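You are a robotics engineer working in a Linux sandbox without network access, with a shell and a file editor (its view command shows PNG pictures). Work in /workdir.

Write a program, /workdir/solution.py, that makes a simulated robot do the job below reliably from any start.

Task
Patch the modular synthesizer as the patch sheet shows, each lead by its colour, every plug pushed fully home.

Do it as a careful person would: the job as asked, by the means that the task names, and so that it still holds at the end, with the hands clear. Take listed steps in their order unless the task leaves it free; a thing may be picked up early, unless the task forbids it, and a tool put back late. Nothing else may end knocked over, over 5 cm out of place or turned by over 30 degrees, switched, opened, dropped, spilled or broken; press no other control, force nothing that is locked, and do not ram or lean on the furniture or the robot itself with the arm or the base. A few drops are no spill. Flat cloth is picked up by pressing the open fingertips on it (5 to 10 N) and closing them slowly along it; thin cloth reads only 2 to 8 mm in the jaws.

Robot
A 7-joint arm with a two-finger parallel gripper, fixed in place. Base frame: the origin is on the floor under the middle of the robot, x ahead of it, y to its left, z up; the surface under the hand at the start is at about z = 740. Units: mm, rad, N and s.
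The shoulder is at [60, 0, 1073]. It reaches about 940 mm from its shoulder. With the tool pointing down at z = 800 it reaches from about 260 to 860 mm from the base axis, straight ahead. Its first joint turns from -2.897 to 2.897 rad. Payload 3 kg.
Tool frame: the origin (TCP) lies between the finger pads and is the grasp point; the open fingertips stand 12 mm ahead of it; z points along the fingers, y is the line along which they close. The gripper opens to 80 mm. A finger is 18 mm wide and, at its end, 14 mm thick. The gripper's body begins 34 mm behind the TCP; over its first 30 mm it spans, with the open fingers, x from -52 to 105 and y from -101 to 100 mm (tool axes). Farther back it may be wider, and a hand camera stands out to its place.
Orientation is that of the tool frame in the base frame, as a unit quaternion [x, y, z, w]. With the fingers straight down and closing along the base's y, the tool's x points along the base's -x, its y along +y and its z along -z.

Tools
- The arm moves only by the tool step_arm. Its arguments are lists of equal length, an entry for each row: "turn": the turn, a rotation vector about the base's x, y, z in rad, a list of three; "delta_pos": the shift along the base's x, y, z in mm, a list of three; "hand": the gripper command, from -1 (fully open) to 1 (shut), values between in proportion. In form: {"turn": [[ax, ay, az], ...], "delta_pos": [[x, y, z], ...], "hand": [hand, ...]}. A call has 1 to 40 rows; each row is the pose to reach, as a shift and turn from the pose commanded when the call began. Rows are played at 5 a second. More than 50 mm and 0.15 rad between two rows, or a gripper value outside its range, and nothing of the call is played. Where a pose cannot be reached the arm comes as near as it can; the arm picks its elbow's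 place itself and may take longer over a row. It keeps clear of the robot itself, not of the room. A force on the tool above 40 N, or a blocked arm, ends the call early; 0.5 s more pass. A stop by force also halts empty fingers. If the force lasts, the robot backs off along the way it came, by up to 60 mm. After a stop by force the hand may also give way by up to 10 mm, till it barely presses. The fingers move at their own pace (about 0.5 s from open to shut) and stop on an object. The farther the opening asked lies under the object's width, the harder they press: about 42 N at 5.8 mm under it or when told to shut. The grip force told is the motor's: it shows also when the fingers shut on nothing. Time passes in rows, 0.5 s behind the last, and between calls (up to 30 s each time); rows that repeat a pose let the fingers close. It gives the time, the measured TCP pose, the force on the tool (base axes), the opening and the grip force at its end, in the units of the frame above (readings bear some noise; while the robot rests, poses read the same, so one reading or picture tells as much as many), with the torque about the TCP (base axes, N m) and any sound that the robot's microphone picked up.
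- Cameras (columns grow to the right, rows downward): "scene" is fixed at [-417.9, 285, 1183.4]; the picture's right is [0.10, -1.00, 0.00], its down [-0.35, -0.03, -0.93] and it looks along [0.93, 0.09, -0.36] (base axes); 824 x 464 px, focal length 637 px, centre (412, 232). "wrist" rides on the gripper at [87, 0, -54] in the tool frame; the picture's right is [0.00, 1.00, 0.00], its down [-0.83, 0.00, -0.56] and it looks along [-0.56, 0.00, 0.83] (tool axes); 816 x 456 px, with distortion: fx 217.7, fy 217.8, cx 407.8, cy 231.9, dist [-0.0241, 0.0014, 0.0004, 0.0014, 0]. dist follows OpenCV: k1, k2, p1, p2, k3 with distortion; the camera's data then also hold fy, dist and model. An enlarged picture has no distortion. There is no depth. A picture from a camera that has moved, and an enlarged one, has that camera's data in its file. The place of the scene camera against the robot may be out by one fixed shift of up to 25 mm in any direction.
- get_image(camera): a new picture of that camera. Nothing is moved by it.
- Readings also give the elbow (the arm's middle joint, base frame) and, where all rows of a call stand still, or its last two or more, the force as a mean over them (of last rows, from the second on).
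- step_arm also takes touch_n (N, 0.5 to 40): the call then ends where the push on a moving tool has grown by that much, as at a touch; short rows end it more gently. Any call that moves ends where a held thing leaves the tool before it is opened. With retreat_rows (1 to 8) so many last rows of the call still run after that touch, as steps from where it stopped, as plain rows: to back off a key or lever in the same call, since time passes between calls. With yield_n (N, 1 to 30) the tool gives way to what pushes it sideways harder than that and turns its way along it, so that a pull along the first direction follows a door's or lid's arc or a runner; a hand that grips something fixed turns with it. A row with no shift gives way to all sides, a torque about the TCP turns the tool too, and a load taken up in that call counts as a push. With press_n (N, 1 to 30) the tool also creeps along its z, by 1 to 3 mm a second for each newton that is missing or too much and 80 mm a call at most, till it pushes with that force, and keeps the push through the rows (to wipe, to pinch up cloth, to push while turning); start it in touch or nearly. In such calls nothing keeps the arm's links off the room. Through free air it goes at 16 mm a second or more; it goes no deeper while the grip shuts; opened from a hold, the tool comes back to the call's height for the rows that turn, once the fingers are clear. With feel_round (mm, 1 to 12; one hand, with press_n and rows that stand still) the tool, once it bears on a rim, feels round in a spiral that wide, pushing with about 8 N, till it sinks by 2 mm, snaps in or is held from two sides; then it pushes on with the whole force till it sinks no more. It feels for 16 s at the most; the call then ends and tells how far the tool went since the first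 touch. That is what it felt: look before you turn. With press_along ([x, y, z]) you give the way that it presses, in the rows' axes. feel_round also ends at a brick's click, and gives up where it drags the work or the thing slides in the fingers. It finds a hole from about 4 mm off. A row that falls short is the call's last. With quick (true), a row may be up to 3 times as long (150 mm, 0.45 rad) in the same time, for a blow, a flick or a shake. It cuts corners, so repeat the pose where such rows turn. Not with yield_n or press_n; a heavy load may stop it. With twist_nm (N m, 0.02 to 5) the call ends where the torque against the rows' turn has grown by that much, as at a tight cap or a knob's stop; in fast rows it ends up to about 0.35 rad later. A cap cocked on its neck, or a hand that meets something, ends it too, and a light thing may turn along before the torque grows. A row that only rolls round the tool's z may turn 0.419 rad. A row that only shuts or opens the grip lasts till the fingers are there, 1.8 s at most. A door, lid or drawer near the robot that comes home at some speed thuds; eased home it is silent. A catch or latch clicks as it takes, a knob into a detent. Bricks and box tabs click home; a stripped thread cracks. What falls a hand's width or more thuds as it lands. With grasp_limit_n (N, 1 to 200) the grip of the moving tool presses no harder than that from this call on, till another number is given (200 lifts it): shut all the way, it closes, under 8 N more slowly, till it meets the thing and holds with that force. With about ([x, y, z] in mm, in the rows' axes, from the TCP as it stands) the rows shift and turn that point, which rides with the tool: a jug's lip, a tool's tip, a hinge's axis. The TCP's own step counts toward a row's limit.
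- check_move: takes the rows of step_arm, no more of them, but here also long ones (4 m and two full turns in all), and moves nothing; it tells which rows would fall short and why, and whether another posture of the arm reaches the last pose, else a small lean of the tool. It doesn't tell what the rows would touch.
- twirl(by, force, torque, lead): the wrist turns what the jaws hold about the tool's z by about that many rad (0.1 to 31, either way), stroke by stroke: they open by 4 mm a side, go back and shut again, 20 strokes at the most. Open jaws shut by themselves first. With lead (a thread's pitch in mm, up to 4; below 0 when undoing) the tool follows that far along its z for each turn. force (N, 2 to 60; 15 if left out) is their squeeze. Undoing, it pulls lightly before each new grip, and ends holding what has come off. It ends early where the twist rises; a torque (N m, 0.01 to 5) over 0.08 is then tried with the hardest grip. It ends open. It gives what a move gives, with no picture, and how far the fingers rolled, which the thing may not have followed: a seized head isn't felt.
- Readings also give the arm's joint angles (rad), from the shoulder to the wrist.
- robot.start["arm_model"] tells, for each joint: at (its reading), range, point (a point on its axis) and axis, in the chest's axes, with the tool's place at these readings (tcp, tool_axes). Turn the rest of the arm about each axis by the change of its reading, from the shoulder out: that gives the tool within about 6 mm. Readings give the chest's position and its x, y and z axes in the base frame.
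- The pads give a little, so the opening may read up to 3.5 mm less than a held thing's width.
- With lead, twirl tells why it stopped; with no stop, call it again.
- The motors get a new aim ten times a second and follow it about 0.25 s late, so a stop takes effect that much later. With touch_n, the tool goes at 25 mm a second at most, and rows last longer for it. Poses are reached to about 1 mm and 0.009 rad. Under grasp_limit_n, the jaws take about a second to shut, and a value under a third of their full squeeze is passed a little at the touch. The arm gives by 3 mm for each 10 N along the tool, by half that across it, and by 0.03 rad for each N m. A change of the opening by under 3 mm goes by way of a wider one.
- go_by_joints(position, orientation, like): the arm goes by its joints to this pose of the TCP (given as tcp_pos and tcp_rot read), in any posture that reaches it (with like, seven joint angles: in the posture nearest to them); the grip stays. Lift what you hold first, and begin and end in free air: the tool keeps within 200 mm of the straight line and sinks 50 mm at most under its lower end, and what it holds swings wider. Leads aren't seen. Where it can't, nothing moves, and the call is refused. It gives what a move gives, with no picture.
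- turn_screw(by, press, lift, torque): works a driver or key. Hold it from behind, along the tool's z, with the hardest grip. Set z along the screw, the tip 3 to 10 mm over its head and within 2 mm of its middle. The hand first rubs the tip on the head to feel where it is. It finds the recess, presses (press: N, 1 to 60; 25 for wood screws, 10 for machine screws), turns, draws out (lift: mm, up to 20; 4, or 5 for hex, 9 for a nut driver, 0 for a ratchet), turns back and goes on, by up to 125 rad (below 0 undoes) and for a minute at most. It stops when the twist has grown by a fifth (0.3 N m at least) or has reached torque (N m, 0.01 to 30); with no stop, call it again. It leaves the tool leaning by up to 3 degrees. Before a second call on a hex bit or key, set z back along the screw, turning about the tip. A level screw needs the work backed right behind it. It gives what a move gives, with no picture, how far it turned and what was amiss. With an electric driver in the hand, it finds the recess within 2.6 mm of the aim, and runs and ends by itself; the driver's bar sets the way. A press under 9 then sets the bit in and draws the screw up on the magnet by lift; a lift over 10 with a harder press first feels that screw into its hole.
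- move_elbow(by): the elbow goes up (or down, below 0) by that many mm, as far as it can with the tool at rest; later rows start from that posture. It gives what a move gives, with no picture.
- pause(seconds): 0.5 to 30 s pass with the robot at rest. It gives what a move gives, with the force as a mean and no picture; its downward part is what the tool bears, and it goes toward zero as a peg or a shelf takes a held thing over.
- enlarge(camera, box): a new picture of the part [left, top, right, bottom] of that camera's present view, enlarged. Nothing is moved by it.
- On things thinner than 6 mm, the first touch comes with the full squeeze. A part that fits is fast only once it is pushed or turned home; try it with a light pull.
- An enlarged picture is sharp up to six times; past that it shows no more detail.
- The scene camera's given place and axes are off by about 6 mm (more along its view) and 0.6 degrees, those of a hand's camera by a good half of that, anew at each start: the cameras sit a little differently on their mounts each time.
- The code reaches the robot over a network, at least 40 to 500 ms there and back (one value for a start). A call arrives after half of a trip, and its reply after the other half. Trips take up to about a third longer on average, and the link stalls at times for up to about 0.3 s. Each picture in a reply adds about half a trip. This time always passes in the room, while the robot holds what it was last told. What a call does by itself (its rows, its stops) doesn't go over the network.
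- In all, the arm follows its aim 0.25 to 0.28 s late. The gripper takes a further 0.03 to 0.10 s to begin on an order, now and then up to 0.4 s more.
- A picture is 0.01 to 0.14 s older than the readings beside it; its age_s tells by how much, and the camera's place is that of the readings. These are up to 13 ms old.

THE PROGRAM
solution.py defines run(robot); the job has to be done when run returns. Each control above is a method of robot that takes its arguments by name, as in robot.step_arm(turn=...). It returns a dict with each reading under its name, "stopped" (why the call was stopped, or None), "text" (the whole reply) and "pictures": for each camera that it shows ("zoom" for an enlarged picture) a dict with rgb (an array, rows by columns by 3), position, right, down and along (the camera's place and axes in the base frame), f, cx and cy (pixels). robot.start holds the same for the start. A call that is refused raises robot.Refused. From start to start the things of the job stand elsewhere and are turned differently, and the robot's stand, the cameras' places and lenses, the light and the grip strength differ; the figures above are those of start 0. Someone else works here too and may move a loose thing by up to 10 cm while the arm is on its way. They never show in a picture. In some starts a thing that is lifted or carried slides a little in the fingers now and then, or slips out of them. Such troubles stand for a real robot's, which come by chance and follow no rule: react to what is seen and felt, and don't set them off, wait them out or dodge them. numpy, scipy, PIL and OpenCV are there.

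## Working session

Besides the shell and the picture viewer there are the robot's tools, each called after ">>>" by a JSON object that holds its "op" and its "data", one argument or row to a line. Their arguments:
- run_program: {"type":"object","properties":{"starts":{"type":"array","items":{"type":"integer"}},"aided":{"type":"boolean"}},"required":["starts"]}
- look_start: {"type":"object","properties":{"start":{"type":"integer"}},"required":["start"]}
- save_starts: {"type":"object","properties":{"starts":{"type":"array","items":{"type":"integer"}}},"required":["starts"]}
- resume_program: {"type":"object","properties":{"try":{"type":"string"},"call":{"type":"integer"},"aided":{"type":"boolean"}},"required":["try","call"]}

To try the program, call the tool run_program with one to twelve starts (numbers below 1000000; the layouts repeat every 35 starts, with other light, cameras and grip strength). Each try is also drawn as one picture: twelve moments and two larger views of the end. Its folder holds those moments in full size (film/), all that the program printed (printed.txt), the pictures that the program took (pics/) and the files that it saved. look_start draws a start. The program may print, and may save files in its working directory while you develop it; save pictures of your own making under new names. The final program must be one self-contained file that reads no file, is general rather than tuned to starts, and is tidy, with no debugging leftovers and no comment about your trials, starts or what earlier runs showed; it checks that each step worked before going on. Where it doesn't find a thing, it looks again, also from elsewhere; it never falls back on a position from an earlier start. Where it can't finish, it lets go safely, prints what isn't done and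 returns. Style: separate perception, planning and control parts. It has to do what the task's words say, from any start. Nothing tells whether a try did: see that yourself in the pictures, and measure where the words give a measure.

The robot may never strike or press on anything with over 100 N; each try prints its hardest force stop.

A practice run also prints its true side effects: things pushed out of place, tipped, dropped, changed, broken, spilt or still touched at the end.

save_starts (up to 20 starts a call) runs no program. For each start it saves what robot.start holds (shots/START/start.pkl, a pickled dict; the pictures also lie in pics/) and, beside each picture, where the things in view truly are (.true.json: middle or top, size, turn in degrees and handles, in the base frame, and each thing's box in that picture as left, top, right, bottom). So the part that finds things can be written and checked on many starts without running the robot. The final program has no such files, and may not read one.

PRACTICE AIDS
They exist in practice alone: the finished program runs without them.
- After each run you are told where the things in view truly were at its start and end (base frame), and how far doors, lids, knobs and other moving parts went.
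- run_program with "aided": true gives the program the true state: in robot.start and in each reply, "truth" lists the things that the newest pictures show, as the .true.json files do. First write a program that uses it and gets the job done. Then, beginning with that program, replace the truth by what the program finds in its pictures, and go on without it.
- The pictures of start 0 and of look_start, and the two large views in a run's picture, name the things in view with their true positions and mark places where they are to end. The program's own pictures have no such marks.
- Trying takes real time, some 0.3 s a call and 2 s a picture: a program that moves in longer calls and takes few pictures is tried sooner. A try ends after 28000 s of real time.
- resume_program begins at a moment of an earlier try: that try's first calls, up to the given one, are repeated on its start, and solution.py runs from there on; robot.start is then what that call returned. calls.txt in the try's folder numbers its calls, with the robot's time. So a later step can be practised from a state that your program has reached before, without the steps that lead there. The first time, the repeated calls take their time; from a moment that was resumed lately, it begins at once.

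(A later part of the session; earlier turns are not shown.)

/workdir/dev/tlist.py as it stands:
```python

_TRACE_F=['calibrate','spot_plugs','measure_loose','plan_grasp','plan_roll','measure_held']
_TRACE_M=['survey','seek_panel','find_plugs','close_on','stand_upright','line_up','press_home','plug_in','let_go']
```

```bash
cd /workdir && ls -la . src dev && wc -l src/*.py && cat dev/build.sh dev/b.sh && cat src/a_geom.py src/b_view.py
```

```text
.:
total 176
drwxr-xr-x  9 agent agent  4096 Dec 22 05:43 .
drwxr-xr-x 22 root  root   4096 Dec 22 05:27 ..
drwxr-xr-x  2 agent agent  4096 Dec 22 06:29 dev
-rw-r--r--  1 agent agent 67930 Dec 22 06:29 lib.py
drwxr-xr-x  2 agent agent  4096 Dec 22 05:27 pics
drwxr-xr-x 30 agent agent  4096 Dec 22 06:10 runs
drwxr-xr-x 37 agent agent  4096 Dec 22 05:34 shots
-rw-r--r--  1 agent agent 72595 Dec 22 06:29 solution.py
drwxr-xr-x  2 agent agent  4096 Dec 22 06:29 src
drwxr-xr-x  3 agent agent  4096 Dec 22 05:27 start0
drwxr-xr-x  2 agent agent  4096 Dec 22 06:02 v

dev:
total 264
drwxr-xr-x 2 agent agent 4096 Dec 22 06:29 .
drwxr-xr-x 9 agent agent 4096 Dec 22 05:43 ..
-rwxr-xr-x 1 agent agent  110 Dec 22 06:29 b.sh
-rw-r--r-- 1 agent agent 2693 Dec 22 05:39 base.py
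-rwxr-xr-x 1 agent agent  113 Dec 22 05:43 build.sh
-rw-r--r-- 1 agent agent  356 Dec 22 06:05 cal10.pkl
-rw-r--r-- 1 agent agent  356 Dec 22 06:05 cal13.pkl
-rw-r--r-- 1 agent agent  356 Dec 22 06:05 cal19.pkl
-rw-r--r-- 1 agent agent  356 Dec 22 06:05 cal20.pkl
-rw-r--r-- 1 agent agent  356 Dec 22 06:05 cal23.pkl
-rw-r--r-- 1 agent agent  356 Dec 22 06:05 cal30.pkl
-rw-r--r-- 1 agent agent  356 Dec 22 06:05 cal33.pkl
-rw-r--r-- 1 agent agent  356 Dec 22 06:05 cal4.pkl
-rw-r--r-- 1 agent agent  356 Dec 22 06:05 cal8.pkl
-rw-r--r-- 1 agent agent  356 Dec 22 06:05 cal9.pkl
-rw-r--r-- 1 agent agent  515 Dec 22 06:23 calb10.pkl
-rw-r--r-- 1 agent agent  515 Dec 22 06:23 calb11.pkl
-rw-r--r-- 1 agent agent  515 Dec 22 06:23 calb19.pkl
-rw-r--r-- 1 agent agent  515 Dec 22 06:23 calb20.pkl
-rw-r--r-- 1 agent agent  515 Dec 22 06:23 calb27.pkl
-rw-r--r-- 1 agent agent  515 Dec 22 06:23 calb30.pkl
-rw-r--r-- 1 agent agent  515 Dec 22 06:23 calb33.pkl
-rw-r--r-- 1 agent agent  515 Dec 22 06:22 calb8.pkl
-rw-r--r-- 1 agent agent 1601 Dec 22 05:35 e1.py
-rw-r--r-- 1 agent agent 1557 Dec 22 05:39 e2.py
-rw-r--r-- 1 agent agent 1863 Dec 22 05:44 e3.py
-rw-r--r-- 1 agent agent 1827 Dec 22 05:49 e4.py
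-rw-r--r-- 1 agent agent 1632 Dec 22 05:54 e5.py
-rw-r--r-- 1 agent agent 1191 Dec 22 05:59 e6.py
-rw-r--r-- 1 agent agent  795 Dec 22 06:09 e7.py
-rw-r--r-- 1 agent agent 1651 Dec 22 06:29 rec.py
-rw-r--r-- 1 agent agent 2797 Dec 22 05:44 rough.json
-rw-r--r-- 1 agent agent  278 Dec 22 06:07 sheet10.pkl
-rw-r--r-- 1 agent agent  278 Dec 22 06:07 sheet13.pkl
-rw-r--r-- 1 agent agent  278 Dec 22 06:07 sheet19.pkl
-rw-r--r-- 1 agent agent  278 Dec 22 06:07 sheet20.pkl
-rw-r--r-- 1 agent agent  278 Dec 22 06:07 sheet23.pkl
-rw-r--r-- 1 agent agent  278 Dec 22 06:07 sheet30.pkl
-rw-r--r-- 1 agent agent  278 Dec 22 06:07 sheet33.pkl
-rw-r--r-- 1 agent agent  278 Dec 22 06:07 sheet4.pkl
-rw-r--r-- 1 agent agent  278 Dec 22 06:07 sheet8.pkl
-rw-r--r-- 1 agent agent  278 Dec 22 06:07 sheet9.pkl
-rw-r--r-- 1 agent agent 1184 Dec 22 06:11 sv.py
-rw-r--r-- 1 agent agent 2065 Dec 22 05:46 t_cal.py
-rw-r--r-- 1 agent agent  814 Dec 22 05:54 t_chk.py
-rw-r--r-- 1 agent agent  644 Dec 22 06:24 t_cm.py
-rw-r--r-- 1 agent agent 1622 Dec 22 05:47 t_col.py
-rw-r--r-- 1 agent agent 1615 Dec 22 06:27 t_grasp.py
-rw-r--r-- 1 agent agent  967 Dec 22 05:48 t_held.py
-rw-r--r-- 1 agent agent 1757 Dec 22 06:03 t_map.py
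-rw-r--r-- 1 agent agent  806 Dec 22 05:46 t_mv.py
-rw-r--r-- 1 agent agent  774 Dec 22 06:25 t_p.py
-rw-r--r-- 1 agent agent  691 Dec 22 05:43 t_panel.py
-rw-r--r-- 1 agent agent  278 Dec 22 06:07 t_plan.py
-rw-r--r-- 1 agent agent 1279 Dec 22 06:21 t_room.py
-rw-r--r-- 1 agent agent 1627 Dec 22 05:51 t_shape.py
-rw-r--r-- 1 agent agent  355 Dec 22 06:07 t_sheet.py
-rw-r--r-- 1 agent agent 2106 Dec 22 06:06 t_sheet0.py
-rw-r--r-- 1 agent agent  714 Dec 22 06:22 t_spot.py
-rw-r--r-- 1 agent agent  434 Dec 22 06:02 t_view.py
-rw-r--r-- 1 agent agent  514 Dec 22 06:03 t_view2.py
-rw-r--r-- 1 agent agent 1076 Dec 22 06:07 t_wall.py
-rw-r--r-- 1 agent agent  208 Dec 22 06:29 tlist.py
-rw-r--r-- 1 agent agent 2806 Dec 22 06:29 trace.py
-rw-r--r-- 1 agent agent  344 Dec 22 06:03 truth.py
-rw-r--r-- 1 agent agent 1878 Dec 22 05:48 util.py

src:
total 96
drwxr-xr-x 2 agent agent  4096 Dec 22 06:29 .
drwxr-xr-x 9 agent agent  4096 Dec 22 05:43 ..
-rw-r--r-- 1 agent agent  5612 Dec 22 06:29 a_geom.py
-rw-r--r-- 1 agent agent  4493 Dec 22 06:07 b_view.py
-rw-r--r-- 1 agent agent  6291 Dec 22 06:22 c_panel.py
-rw-r--r-- 1 agent agent  2442 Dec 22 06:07 c_sheet.py
-rw-r--r-- 1 agent agent 10286 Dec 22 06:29 d_plug.py
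-rw-r--r-- 1 agent agent  3240 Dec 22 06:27 e_room.py
-rw-r--r-- 1 agent agent  7175 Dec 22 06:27 k_room.py
-rw-r--r-- 1 agent agent  6109 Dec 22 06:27 l_grasp.py
-rw-r--r-- 1 agent agent  2490 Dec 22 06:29 p_arm.py
-rw-r--r-- 1 agent agent  1360 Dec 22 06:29 p_eye.py
-rw-r--r-- 1 agent agent 18432 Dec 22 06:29 q_job.py
  150 src/a_geom.py
   92 src/b_view.py
  131 src/c_panel.py
   47 src/c_sheet.py
  200 src/d_plug.py
   55 src/e_room.py
  133 src/k_room.py
  120 src/l_grasp.py
   55 src/p_arm.py
   28 src/p_eye.py
  345 src/q_job.py
 1356 total
#!/bin/bash
# usage: build.sh [extra files...]
cd /workdir; cat src/*.py > lib.py; cat lib.py "$@" > solution.py
#!/bin/bash
cd /workdir; dev/build.sh dev/rec.py dev/tlist.py dev/trace.py "$@"; python3 -c "import solution"
"""Patches a modular synthesizer as its patch sheet shows.

Each plug is picked up from above, stood upright in a light grip by rolling its tip against the
synthesizer's case, and pushed into its jack under the eye of the hand camera.
Lengths are in mm, angles in rad and forces in N; places are in the robot's base frame.
"""
import itertools
from dataclasses import dataclass

import cv2
import numpy as np
from scipy import ndimage
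from scipy.optimize import least_squares, minimize
from scipy.spatial import cKDTree
from scipy.spatial.transform import Rotation

# ======================================================================================
# The things and the hand
# ======================================================================================

UP = np.array([0.0, 0.0, 1.0])
TABLE_GUESS = 740.0
SHOULDER = np.array([60.0, 0.0, 1073.0])
ROLL_RANGE = (-2.0, 3.57)
FINGER_END = 12.0
CAMERA_PLACE = np.array([87.0, 0.0, -54.0])

# Lead colours: hue and its half range in degrees, and the least saturation.
COLOURS = {"blue": (221.0, 22.0, 0.38), "red": (2.0, 11.0, 0.42), "green": (128.0, 35.0, 0.27),
           "orange": (25.0, 11.0, 0.55), "purple": (276.0, 26.0, 0.26)}

# Plug: distances from its tip, and radii.
PIN_LENGTH, PLUG_MIDDLE, BARREL_END, PLUG_LENGTH = 14.0, 27.0, 40.0, 50.0
PIN_RADIUS, BARREL_RADIUS, TAIL_RADII, CABLE_RADIUS = 1.75, 5.45, (3.8, 2.6), 2.0

# Synthesizer, in its own frame: x along the modules, y to the back, z up from the panel.
MODULES, ROWS = 5, 3
MODULE_PITCH = 66.04
MODULE_SHADES = (0.75, 0.3, 0.72, 0.66, 0.3)
PANEL_HALF_DEPTH = 64.25
ROW_PLACES = ((-17.0, 12.0), (17.0, -16.0), (-17.0, -44.0))
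JACKS = np.array([[(m - 2) * MODULE_PITCH + x, y, 0.0] for m in range(MODULES) for x, y in ROW_PLACES])
CASE_HALF = np.array([179.0, 73.0])
CASE_FRONT, PANEL_HEIGHT, CASE_HEIGHT = 69.0, 52.0, 56.0
KNOB_STRIP = ([-160.0, 27.0, 0.0], [160.0, 43.0, 5.0])

# Patch sheet, in its own frame: x along its foot, y up its slope. Its diagram is the panel, enlarged.
SHEET_SIZE, SHEET_SLOPE, SHEET_STAND = (420.0, 306.0), np.radians(60.0), 200.0
SHEET_JACKS = 1.18 * JACKS + [0.0, 218.4, 0.0]
SHEET_BARS = np.array([[-170.0, 127.0 - 25.55 * line, 0.0] for line in range(5)])

# Handling.
CRUISE = 125.0                              # the tool's height over the panel between places
LOOKING_OPENING, RELEASE_OPENING = 22.0, 20.0
GRIP_PLACE = 37.0                           # where the pads pinch a plug, from its tip
DEEPEST_PINCH = 11.2                        # how near the fingers' end its axis may lie, as the tool's z
LIGHT_GRIP, CARRYING_GRIP, HARD_GRIP = 6.0, 20.0, 200.0
ROLL_START, ROLL_END = np.radians([12.0, 85.0])
SLACK_REACH = 270.0                         # how far apart a lead's ends can be without pulling

# ======================================================================================
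# Geometry
# ======================================================================================


def unit(v):
    v = np.asarray(v, float)
    return v / max(np.linalg.norm(v), 1e-9)


def level(v):
    """The horizontal direction of v."""
    return unit([v[0], v[1], 0.0])


def heading(angle):
    return np.array([np.cos(angle), np.sin(angle), 0.0])


def turn(vector):
    return Rotation.from_rotvec(vector).as_matrix()


def turn_between(start, end):
    return Rotation.from_matrix(end @ start.T).as_rotvec()


def angle_between(a, b):
    return float(np.arccos(np.clip(unit(a) @ unit(b), -1.0, 1.0)))


def axes(z, x):
    """The rotation whose z axis is z and whose x axis is as near to x as can be."""
    z = unit(z)
    x = unit(x - z * (x @ z))
    return np.column_stack([x, np.cross(z, x), z])


@dataclass
class Pose:
    p: np.ndarray
    R: np.ndarray

    def out(self, local):
        """Base coordinates of points given in this frame."""
        return np.asarray(local, float) @ self.R.T + self.p

    def into(self, points):
        """This frame's coordinates of points given in the base frame."""
        return (np.asarray(points, float) - self.p) @ self.R

    def shifted(self, by):
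        return Pose(self.p + by, self.R)

    @staticmethod
    def placing(local, at, R):
        """The pose with axes R that puts its point `local` at `at`."""
        return Pose(at - R @ np.asarray(local, float), R)


def wrist_roll(pose):
    """How far the tool is turned from having its camera towards the shoulder, within the wrist's range."""
    return lean_and_yaw(pose)[2] - np.pi - bearing(pose.p)


def bearing(point):
    return float(np.arctan2(point[1] - SHOULDER[1], point[0] - SHOULDER[0]))


def lean_and_yaw(pose):
    """A tool pose's lean from straight down (a level rotation vector) and its unwound yaw."""
    normal = np.cross(-UP, pose.R[:, 2])
    lean = unit(normal) * angle_between(-UP, pose.R[:, 2])
    x = turn(-lean) @ pose.R[:, 0]
    cut = bearing(pose.p) + sum(ROLL_RANGE) / 2
    return np.array([lean[0], lean[1], cut + (np.arctan2(x[1], x[0]) - cut) % (2 * np.pi)])



def interpolate(poses, step, spin):
    """Rows along straight lines through the poses, turning the way that the wrist allows."""
    rows = []
    for start, end in zip(poses, poses[1:]):
        first, last = lean_and_yaw(start), lean_and_yaw(end)
        shift, change = end.p - start.p, last - first
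        count = int(max(1, np.ceil(np.linalg.norm(shift) / step), np.ceil(np.linalg.norm(change) / spin)))
        for k in range(1, count + 1):
            *lean, yaw = first + change * k / count
            rows.append(Pose(start.p + shift * k / count, turn([*lean, 0.0]) @ axes(-UP, heading(yaw))))
    return rows

# ======================================================================================
# Perception: pictures
# ======================================================================================


class View:
    """A picture with its camera. `mount` corrects the camera's stated place (shift, turn)."""

    def __init__(self, picture, mount=None):
        self.rgb = picture["rgb"]
        stated = np.column_stack([picture["right"], picture["down"], picture["along"]])
        self.stated = Pose(np.array(picture["position"], float), Rotation.from_matrix(stated).as_matrix())
        self.focal = np.array([picture["f"], picture.get("fy", picture["f"])], float)
        self.centre = np.array([picture["cx"], picture["cy"]], float) - 0.5
        self.dist = np.array(picture.get("dist", np.zeros(5)), float)
        self.size = np.array(self.rgb.shape[1::-1])
        self.set_mount(np.zeros(6) if mount is None else mount)

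    def set_mount(self, mount):
        self.pose = Pose(self.stated.out(mount[:3]), self.stated.R @ turn(mount[3:]))

    def project(self, points):
        """Pixels of points; those behind or far beside the camera land outside the picture."""
        local = self.pose.into(points)
        depth = np.maximum(local[..., 2], 1e-3)
        x, y = local[..., 0] / depth, local[..., 1] / depth
        r2 = np.minimum(x * x + y * y, 9.0)
        k1, k2, p1, p2, k3 = self.dist
        gain = 1 + r2 * (k1 + r2 * (k2 + r2 * k3))
        xy = np.clip(x * y, -9.0, 9.0)
        bent = np.stack([x * gain + 2 * p1 * xy + p2 * (r2 + 2 * np.minimum(x * x, 9.0)),
                         y * gain + 2 * p2 * xy + p1 * (r2 + 2 * np.minimum(y * y, 9.0))], -1)
        return np.clip(bent * self.focal + self.centre, -1e4, 1e4)

    def rays(self, pixels):
        pixels = np.asarray(pixels, float)
        matrix = np.array([[self.focal[0], 0, self.centre[0]], [0, self.focal[1], self.centre[1]], [0, 0, 1]])
        flat = cv2.undistortPoints(pixels.reshape(-1, 1, 2), matrix, self.dist).reshape(pixels.shape)
        rays = np.concatenate([flat, np.ones(flat.shape[:-1] + (1,))], -1) @ self.pose.R.T
        return rays / np.linalg.norm(rays, axis=-1, keepdims=True)

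    def on_plane(self, pixels, point, normal=UP):
        rays = self.rays(pixels)
        return self.pose.p + rays * (((point - self.pose.p) @ normal) / (rays @ normal))[..., None]

    def shows(self, pixels, margin=0):
        return np.all((pixels >= margin) & (pixels <= self.size - 1 - margin), axis=-1)

    def scale(self, points):
        """Pixels per mm at these points."""
        return self.focal[0] / np.maximum(self.pose.into(points)[..., 2], 1.0)

    def sample(self, image, points, outside=0):
        """Values of an image of this view at the pixels of points."""
        return pick(image, self.project(points), outside)


def pick(image, pixels, outside=0):
    """Interpolated values of an image at pixels of any shape (..., 2)."""
    flat = pixels.reshape(-1, 2).astype(np.float32)
    count = len(flat)
    block = np.zeros((-(-count // 1024) * 1024, 2), np.float32)
    block[:count] = flat
    values = cv2.remap(image, block.reshape(-1, 1024, 2), None, cv2.INTER_LINEAR,
                       borderMode=cv2.BORDER_CONSTANT, borderValue=(outside,) * 4)
    return values.reshape((-1,) + image.shape[2:])[:count].reshape(pixels.shape[:-1] + image.shape[2:])


def plane_grid(pose, half_x, half_y, step):
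    """Points of a frame's xy plane, as rows along y and columns along x."""
    xs = np.arange(-round(half_x / step), round(half_x / step) + 1) * step
    ys = np.arange(-round(half_y / step), round(half_y / step) + 1) * step
    x, y = np.meshgrid(xs, ys)
    return pose.out(np.stack([x, y, np.zeros_like(x)], -1))


def grey(rgb):
    return cv2.cvtColor(rgb, cv2.COLOR_RGB2GRAY).astype(np.float32)



def colour_map(rgb, gains, colour):
    """How much each pixel looks like this lead, from 0 to 1."""
    balanced = cv2.GaussianBlur(rgb.astype(np.float32), (0, 0), 0.6) * gains.astype(np.float32)
    red, green, blue = cv2.split(balanced)
    top = np.maximum(np.maximum(red, green), blue)
    saturation = (top - np.minimum(np.minimum(red, green), blue)) / (top + 8)
    hue = np.degrees(np.arctan2(0.866 * (green - blue), red - (green + blue) / 2))
    own_hue, hue_range, least = COLOURS[colour]
    off = np.abs((hue - own_hue + 180) % 360 - 180)
    return np.clip((saturation - least) / 0.2 + 0.5, 0, 1) * np.clip((hue_range - off) / 5 + 0.5, 0, 1)
```

```bash
cd /workdir && cat src/q_job.py src/p_arm.py src/p_eye.py
```

```text
# ======================================================================================
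# Control: the job
# ======================================================================================


class Setback(Exception):
    """A step did not work; the job goes on from a fresh look."""


class Patcher:
    def __init__(self, robot):
        self.arm = Arm(robot)
        self.camera = Camera(self.arm)
        self.room = self.gains = None
        self.patch = {}                     # colour: its two jacks
        self.sightings = {}                 # colour: where its loose plugs were last seen, and their axes
        self.held = None                    # the plug between the jaws, in the tool frame

    # ---- getting about ---------------------------------------------------------------

    def go(self, *targets, **options):
        stopped = self.arm.move(*targets, **options)
        if stopped:
            raise Setback(f"the arm was stopped: {stopped}")

    def travel(self, target, opening=None, settle=1):
        """Goes to a pose by way of free air, and more slowly down the last part."""
        points = hand_points(max(self.arm.gap, opening or 0.0))
        *way, last = route(self.room, self.arm.aim, target, points)
        self.go(*way, last, step=35.0, settle=settle, opening=opening)

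    # ---- the survey ------------------------------------------------------------------

    def survey(self):
        """Finds the synthesizer, calibrates the hand camera on it, reads the sheet and maps the obstacles."""
        panel = self.seek_panel()
        for height in (0.0, 35.0, 70.0):
            top, sides, close_ups = self.look_around(panel, height)
            panel, mount, miss = calibrate(close_ups, panel)
            if miss < 0.2:
                break
        else:
            raise Setback("the synthesizer's jacks cannot be made out")
        self.camera.mount = mount
        for view in [top, *close_ups, *itertools.chain(*sides)]:
            view.set_mount(mount)
        self.gains = white_gains(close_ups[0], panel)
        self.room = Room(panel, self.study_sheet(panel))
        self.room.add_surfaces(np.vstack([surface_points(first, others) for first, *others in sides]))
        for colour in self.patch:
            self.note_sightings(colour, [top] + [views[0] for views in sides])

    def seek_panel(self):
        """The panel's rough pose, from the first pictures or, failing that, from further ones."""
        start = self.arm.aim
        around = np.r_[start.p[:2], TABLE_GUESS + PANEL_HEIGHT]
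        pictures = self.arm.robot.start["pictures"]
        views = itertools.chain((View(pictures[name]) for name in ("wrist", "scene")), self.sweep(start))
        for view in views:
            score, panel = find_panel(view, around, 600.0)
            if score > 0.7:
                self.go(Pose(panel.out([0, -70, 210]), axes(-UP, -panel.R[:, 1])), settle=1, opening=80.0)
                score, panel = find_panel(self.camera.picture(), np.r_[panel.p[:2], around[2]], 150.0)
                if score > 0.7:
                    return flat_pose(*panel.p[:2], around[2], yaw_of(panel))
        raise Setback("no synthesizer is to be seen")

    def sweep(self, start):
        for swing in (0.0, 0.6, -0.6):
            R = turn(UP * swing)
            self.go(Pose(R @ start.p + UP * 80, R @ start.R), settle=1)
            yield self.camera.picture()

    def look_around(self, panel, height):
        """Pictures of the panel and of the table to both its sides: (from the top, sides, close-ups)."""
        across, back = panel.R[:, 0], panel.R[:, 1]
        self.go(Pose(panel.out([0, -70, 180 + height]), axes(-UP, -back)), settle=1)
        top, sides, close_ups = self.camera.picture(), [], [self.camera.close_up(panel.out(JACKS), 20)]
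        for side in (1, -1):
            R = axes(-UP + 0.22 * side * across, -side * across)
            sides.append([])
            for y, z in ((-10, 170), (-55, 170), (-10, 215)):
                self.go(Pose(panel.out([side * (120 - height / 2), y, z + height]), R), settle=1)
                if not sides[-1]:
                    close_ups.append(self.camera.close_up(panel.out(JACKS[side * JACKS[:, 0] > 40]), 30))
                sides[-1].append(self.camera.picture())
        return top, sides, close_ups

    def study_sheet(self, panel):
        """Reads the patch, from as many places as it takes, and gives the sheet's pose."""
        back = panel.R[:, 1]
        corners = panel.out([[x, y, z] for x in (-270, 270) for y, z in ((110, -PANEL_HEIGHT), (280, 190))])
        for x, y, z in ((0, -70, 270), (-70, -90, 300), (70, -90, 300), (0, -130, 330)):
            self.go(Pose(panel.out([x, y, z]), axes(-UP + 0.65 * back, -back)), settle=1)
            view = self.camera.close_up(corners)
            foot = find_sheet(view, self.gains, panel)
            self.patch = read_sheet(view, self.gains, foot) or {}
            if self.patch:
                return foot
        raise Setback("the patch sheet cannot be read")

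    def follow_panel(self, view):
        """Brings the panel's pose up to date from a picture, or from a wider one if it was moved."""
        panel = track_panel(view, self.room.panel)
        if panel is None:
            view = self.camera.picture()
            score, rough = find_panel(view, self.room.panel.p, 160.0)
            panel = track_panel(view, flat_pose(*rough.p[:2], self.room.panel.p[2], yaw_of(rough)), 10.0) if score > 0.4 else None
        if panel is None:
            raise Setback("the synthesizer is not where it was")
        self.room.panel = panel

    # ---- finding a lead --------------------------------------------------------------

    def shade(self, view, colour):
        """A view's map of one lead's colour, without the marks on the sheet."""
        shade = colour_map(view.rgb, self.gains, colour)
        for low, high in (((-200, 10), (-140, 140)), ((-195, 150), (195, 260))):
            points = sheet_face(self.room.sheet).out(lattice(*np.linspace(low, high, 6).T, (0,)))
            pixels = view.project(points)[view.pose.into(points)[:, 2] > 30]
            if len(pixels) > 2:
                cv2.fillConvexPoly(shade, cv2.convexHull(pixels.astype(np.int32)), 0.0)
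        return shade

    def loose_seeds(self, views, shades, around, reach, heights):
        seeds = colour_seeds(views, shades, self.room.table, around, reach, heights)
        return seeds[self.room.distance(seeds) > 0] if len(seeds) else seeds

    def note_sightings(self, colour, views):
        """Keeps the places where wide pictures hint at loose plugs of a colour."""
        seeds = self.loose_seeds(views, [self.shade(view, colour) for view in views], self.room.panel.p, 540.0, (5.5, 20.0, 57.5))
        self.sightings[colour] = []
        while len(seeds) and len(self.sightings[colour]) < 3:
            near = np.linalg.norm(seeds - seeds[0], axis=1) < 75
            self.sightings[colour].append((seeds[near].mean(0), None))
            seeds = seeds[~near]

    def places_to_look(self, colour, jack):
        """Where a lead's loose plugs were seen, then where fresh pictures hint at them, then all round the case."""
        panel = self.room.panel
        yield from sorted(self.sightings[colour][:2], key=lambda place: np.linalg.norm(place[0] - panel.out(JACKS[jack])))
        views = []
        for x in (-170, 0, 170):
            self.travel(Pose(panel.out([x, -70, 200]), axes(-UP, -panel.R[:, 1])), LOOKING_OPENING)
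            views.append(self.camera.picture())
        self.follow_panel(views[-1])
        self.note_sightings(colour, views)
        yield from list(self.sightings[colour])
        ring = np.array([[-240, 100], [-240, -60], [-90, -120], [90, -120], [240, -60], [240, 100], [-90, 70], [90, 70]])
        for x, y in sorted(ring, key=lambda place: np.linalg.norm(place - JACKS[jack, :2])):
            yield self.room.panel.out([x, y, BARREL_RADIUS - PANEL_HEIGHT]), None

    def find_plugs(self, colour, jack):
        """Loose plugs of a lead, measured in two close pictures, and those pictures."""
        for target, axis in self.places_to_look(colour, jack):
            views = []
            for pose in viewpoints(self.room, target, self.arm.aim, self.likely_axis(target) if axis is None else axis):
                self.travel(pose, LOOKING_OPENING)
                views.append(self.camera.close_up(target + lattice((-105, 105), (-105, 105), (0,)) @ pose.R.T))
            self.room.panel = track_panel(views[-1], self.room.panel) or self.room.panel
            shades = [self.shade(view, colour) for view in views]
            seeds = self.loose_seeds(views, shades, target, 190.0, (5.5, 10.0, 15.0, 21.0, 28.0, 35.0, 43.0, 50.0, 57.5, 64.0))[:1200]
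            plugs = [measure_loose(views, shades, plug, self.room.floor(plug.middle))
                     for plug in spot_plugs(views, shades, seeds, self.room.floor)]
            plugs = sorted((plug for plug in plugs if plug.support > 0.35), key=lambda plug: -plug.support)
            if plugs:
                return plugs[:2 - len(self.jacks_done(colour))], views
        raise Setback(f"no loose {colour} plug is to be seen")

    def likely_axis(self, point):
        """The way along the nearest side of the case, for a plug not yet seen closely."""
        x, y, _ = self.room.panel.into(point)
        return self.room.panel.R @ ([np.sign(x), 0, 0] if abs(y) - CASE_HALF[1] > abs(x) - CASE_HALF[0] + 20 else [0, -1, 0])

    def clutter(self, views):
        """A function that tells how much points of the table are covered by leads."""
        leads = [np.max([colour_map(view.rgb, self.gains, colour) for colour in COLOURS], axis=0) for view in views]
        return lambda points: np.min([view.sample(lead, points, 1) for view, lead in zip(views, leads)], axis=0)

    def jacks_done(self, colour):
        return [jack for jack in self.patch[colour] if jack in self.room.plugged]

    # ---- picking up ------------------------------------------------------------------

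    def pick_up(self, colour, jack):
        """Picks up a loose plug of a lead; of two, the one that is harder to get at."""
        plugs, views = self.find_plugs(colour, jack)
        clutter = self.clutter(views)
        options = [(plan_grasp(self.room, plug, clutter), plug) for plug in plugs]
        options = [option for option in options if option[0]]
        if not options:
            raise Setback(f"the hand has no room at the {colour} plug")
        grasp, plug = max(options, key=lambda option: option[0].cost)
        self.sightings[colour] = [(other.middle, other.axis) for other in plugs] + [
            place for place in self.sightings[colour] if np.linalg.norm(place[0] - plug.middle) > 150]
        for _ in range(2):
            self.travel(grasp.pose.shifted(UP * 30), grasp.opening)
            view = self.camera.close_up(plug.at(np.array([-10.0, 60.0])), 25)
            shades = [self.shade(each, colour) for each in views + [view]]
            plug = measure_loose(views + [view], shades, plug, self.room.floor(plug.middle))
            grasp = plan_grasp(self.room, plug, clutter)
            if grasp is None or plug_likeness(view, shades[-1], plug.middle[None], plug.axis[None])[0] < 0.45:
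                raise Setback(f"the {colour} plug is not as it was seen")
            if turning(self.arm.aim, grasp.pose) < 0.2:
                break
        self.close_on(grasp)
        self.sightings[colour] = [place for place in self.sightings[colour] if np.linalg.norm(place[0] - plug.middle) > 12]

    def close_on(self, grasp):
        """Lowers the open fingers round a plug, shuts them and lifts it."""
        arm = self.arm
        self.go(grasp.pose.shifted(UP * 30), grasp.pose.shifted(UP * 18), step=15.0, opening=grasp.opening)
        touched = arm.move(grasp.pose.shifted(-UP * 3 * grasp.grounded), step=3.0, touch_n=2.5, settle=1)
        short = arm.pose.p[2] - grasp.pose.p[2]
        held = Plug(grasp.held.tip + short * -grasp.pose.R[2], grasp.held.axis)
        if touched and held.at(GRIP_PLACE)[2] > DEEPEST_PINCH + 1.5:
            self.go(arm.aim.shifted(UP * 30), step=15.0)
            raise Setback("something is under the hand")
        arm.set_grip(0.0, grasp_limit_n=CARRYING_GRIP)
        self.held = held
        self.go(arm.aim.shifted(UP * 25), step=10.0)
        self.check_grip()

    def check_grip(self):
        if not 7.5 < self.arm.gap < 12.5:
            raise Setback("the jaws do not hold a plug")

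    def look_at_held(self, colour, also):
        """Measures the held plug, and the panel near the points `also`, in one picture. Gives the tool's pose in it."""
        self.check_grip()
        around = self.held.at(np.array([-8.0, 55.0]))[:, None] + lattice((-8, 8), (-12, 12), (0,))
        view = self.camera.close_up(np.vstack([self.arm.pose.out(around.reshape(-1, 3)), also]))
        tool = self.camera.tool_of(view)
        held = measure_held(view, colour_map(view.rgb, self.gains, colour), tool, self.held)
        if held is None:
            raise Setback(f"no {colour} plug shows between the jaws")
        self.held = held
        self.follow_panel(view)
        return tool

    # ---- standing a plug upright -----------------------------------------------------

    def stand_upright(self, colour, jack):
        """Rolls the held plug about its tip against the case till it points along the fingers."""
        room = self.room
        anchor = next((room.panel.out(JACKS[done]) for done in self.jacks_done(colour)), None)
        contact, inward = plan_roll(room, self.held, self.arm.aim, jack, anchor)
        way = room.panel.R @ inward
        self.travel(Pose(room.panel.out(contact - 40 * inward + UP * 110), axes(-UP, way)))
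        self.look_at_held(colour, room.panel.out(JACKS[np.argsort(np.linalg.norm(JACKS - contact, axis=1))[:4]]))
        way = room.panel.R @ inward
        path = roll_path(self.held, room.panel.out(contact), way)
        self.go(path[0].shifted(UP * 35 - 12 * way), path[0].shifted(-10 * way), step=25.0)
        self.arm.set_grip(0.0, grasp_limit_n=LIGHT_GRIP)
        if self.arm.play(interpolate([self.arm.aim, path[0]], 4.0, 0.1) + path[1:] + path[-1:], touch_n=10.0):
            self.go(self.arm.aim.shifted(-10 * way), grasp_limit_n=CARRYING_GRIP)
            raise Setback("the plug did not roll")
        self.held = Plug(room.panel.out(contact - 1.5 * inward), way * np.cos(ROLL_END) - UP * np.sin(ROLL_END)).within(path[-1])
        self.go(self.arm.aim.shifted(-8 * way), grasp_limit_n=HARD_GRIP, settle=1)

    # ---- plugging in -----------------------------------------------------------------

    def depth_in(self, jack):
        """How far the held plug's tip is under the panel's face."""
        return self.room.panel.p[2] - self.arm.pose.out(self.held.tip)[2]

    def line_up(self, colour, jack):
        """Looks at the held plug and its jack, and gives the pose that has the tip at the jack's mouth."""
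        near = JACKS[np.argsort(np.linalg.norm(JACKS - JACKS[jack], axis=1))[:4]]
        tool = self.look_at_held(colour, self.room.panel.out(near[:, None] + lattice((-9, 9), (-9, 9), (0,))).reshape(-1, 3))
        R = plumb(self.held, level(tool.R[:, 0]))
        return Pose.placing(self.held.tip, self.room.panel.out(JACKS[jack]) + self.arm.pose.p - tool.p, R)

    def plug_in(self, colour, jack):
        """Brings the upright plug over its jack, finds the hole and pushes the plug home."""
        arm, room = self.arm, self.room
        R = plan_insertion(room, self.held, jack, arm.aim)
        self.travel(Pose.placing(self.held.tip, room.panel.out(JACKS[jack] + UP * 12), R))
        for attempt in range(4):
            mouth = self.line_up(colour, jack)
            if abs(dip_of(self.held) - np.pi / 2) > 0.3:
                raise Setback("the plug is not upright in the jaws")
            self.go(mouth.shifted(UP * 6), step=10.0)
            arm.move(mouth.shifted(-UP * 13), step=3.0, touch_n=7.0)
            if self.depth_in(jack) < 5 and attempt:
                arm.play([arm.aim] * 3, press_n=12.0, feel_round=4.0, press_along=[0, 0, -1])
            if self.depth_in(jack) >= 5:
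                break
            self.go(arm.aim.shifted(UP * 10), settle=1)
        else:
            raise Setback("the plug does not find its jack")
        self.press_home(jack)

    def press_home(self, jack):
        arm = self.arm
        arm.move(arm.aim.shifted(-UP * (PIN_LENGTH + 12 - self.depth_in(jack))), step=2.0, touch_n=20.0 - max(0.0, arm.force[2]))
        if self.depth_in(jack) < PIN_LENGTH - 4:
            raise Setback("the plug does not go home")

    def let_go(self):
        """Opens the fingers and draws them up and off the cable."""
        arm = self.arm
        arm.aim = Pose(arm.pose.p, arm.aim.R)
        self.go(arm.aim, settle=1)
        arm.set_grip(RELEASE_OPENING)
        self.held = None
        ahead = level(arm.aim.R[:, 0])
        self.go(arm.aim.shifted(UP * 25 + ahead * 4), arm.aim.shifted(UP * 70 + ahead * 30), step=15.0)

    def put_down(self):
        """Lays whatever the jaws hold on the table and lets go."""
        self.arm.set_grip(RELEASE_OPENING)
        self.held = None

    # ---- the whole job ---------------------------------------------------------------

    def connect(self, colour):
        """Puts one more plug of a lead into its jack, the jack nearer to an end of the case first."""
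        jack = max((jack for jack in self.patch[colour] if jack not in self.room.plugged), key=lambda jack: abs(JACKS[jack, 0]))
        self.pick_up(colour, jack)
        self.stand_upright(colour, jack)
        self.plug_in(colour, jack)
        self.room.plugged[jack] = colour
        self.let_go()

    def work(self):
        self.survey()
        for colour in self.patch:
            setbacks = 0
            while len(self.jacks_done(colour)) < 2 and setbacks < 2:
                try:
                    self.connect(colour)
                except Setback as setback:
                    print(f"{colour}: {setback}")
                    setbacks += 1
                    if self.held:
                        self.put_down()
        self.travel(Pose(self.room.panel.out([0, -70, 200]), axes(-UP, -self.room.panel.R[:, 1])))
        self.camera.close_up(self.room.panel.out(JACKS), 60)


def run(robot):
    Patcher(robot).work()

# ======================================================================================
# Control: the arm and its cameras
# ======================================================================================


class Arm:
    """Moves the tool to poses of the base frame and keeps the newest readings."""

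    def __init__(self, robot):
        self.robot = robot
        self.note(robot.start)
        self.aim = self.pose
        self.opening = 0.0 if self.reading["finger_force"] > 3 else self.gap

    def note(self, reading):
        self.reading = reading
        self.pose = Pose(np.array(reading["tcp_pos"], float), Rotation.from_quat(reading["tcp_rot"]).as_matrix())
        self.gap = reading["finger_gap"]
        self.force = np.array(reading["contact_force"], float)

    def rows(self, poses):
        return dict(turn=[turn_between(self.aim.R, pose.R).tolist() for pose in poses],
                    delta_pos=[(pose.p - self.aim.p).tolist() for pose in poses],
                    hand=[float(np.clip(1 - self.opening / 40, -1, 1))] * len(poses))

    def play(self, poses, **options):
        """Plays poses as rows. Gives None if all were played, else why the robot stopped."""
        for first in range(0, len(poses), 40):
            part = poses[first:first + 40]
            before = self.aim
            self.note(self.robot.step_arm(**self.rows(part), **options))
            if self.reading["stopped"]:
                self.aim = nearest_on_path([before] + part, self.pose)
                return self.reading["stopped"]
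            self.aim = self.pose if "press_n" in options else part[-1]
        return None

    def move(self, *targets, step=45.0, spin=0.14, settle=0, opening=None, **options):
        """Goes through the targets along straight lines, in rows of at most `step` and `spin`."""
        if opening is not None:
            self.opening = opening
        poses = interpolate([self.aim, *targets], step, spin)
        return self.play(poses + poses[-1:] * settle, **options)

    def set_grip(self, opening, **options):
        self.opening = opening
        self.play([self.aim], **options)


def nearest_on_path(path, pose):
    """Where a stopped call leaves the commanded pose: on its path if the tool is near that."""
    fine = [path[0]] + interpolate(path, 0.5, 0.004)
    misses = [np.linalg.norm(p.p - pose.p) + 100 * np.linalg.norm(p.R - pose.R) for p in fine]
    return fine[int(np.argmin(misses))] if min(misses) < 4 else pose


class Camera:
    """The hand camera."""

    def __init__(self, arm):
        self.arm = arm
        self.mount = np.zeros(6)
        self.lens = View(arm.robot.start["pictures"]["wrist"])
        self.in_tool = Pose(arm.pose.into(self.lens.stated.p), arm.pose.R.T @ self.lens.stated.R)

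    def picture(self):
        return View(self.arm.robot.get_image(camera="wrist")["pictures"]["wrist"], self.mount)

    def close_up(self, points, margin=8):
        """An enlarged picture that holds these points."""
        self.lens.stated = Pose(self.arm.pose.out(self.in_tool.p), self.arm.pose.R @ self.in_tool.R)
        self.lens.set_mount(self.mount)
        pixels = np.clip(self.lens.project(np.reshape(points, (-1, 3))), 0, self.lens.size)
        low, high = pixels.min(0) - margin, pixels.max(0) + margin
        size = self.lens.size * np.clip(np.max((high - low) / self.lens.size), 1 / 6, 1.0)
        corner = np.clip((low + high - size) / 2, 0, self.lens.size - size)
        box = [int(edge) for edge in (*corner, *(corner + size))]
        return View(self.arm.robot.enlarge(camera="wrist", box=box)["pictures"]["zoom"], self.mount)

    def tool_of(self, view):
        """The tool's pose when a picture was taken, as the camera's own place gives it."""
        return Pose.placing(self.in_tool.p, view.stated.p, view.stated.R @ self.in_tool.R.T)
```

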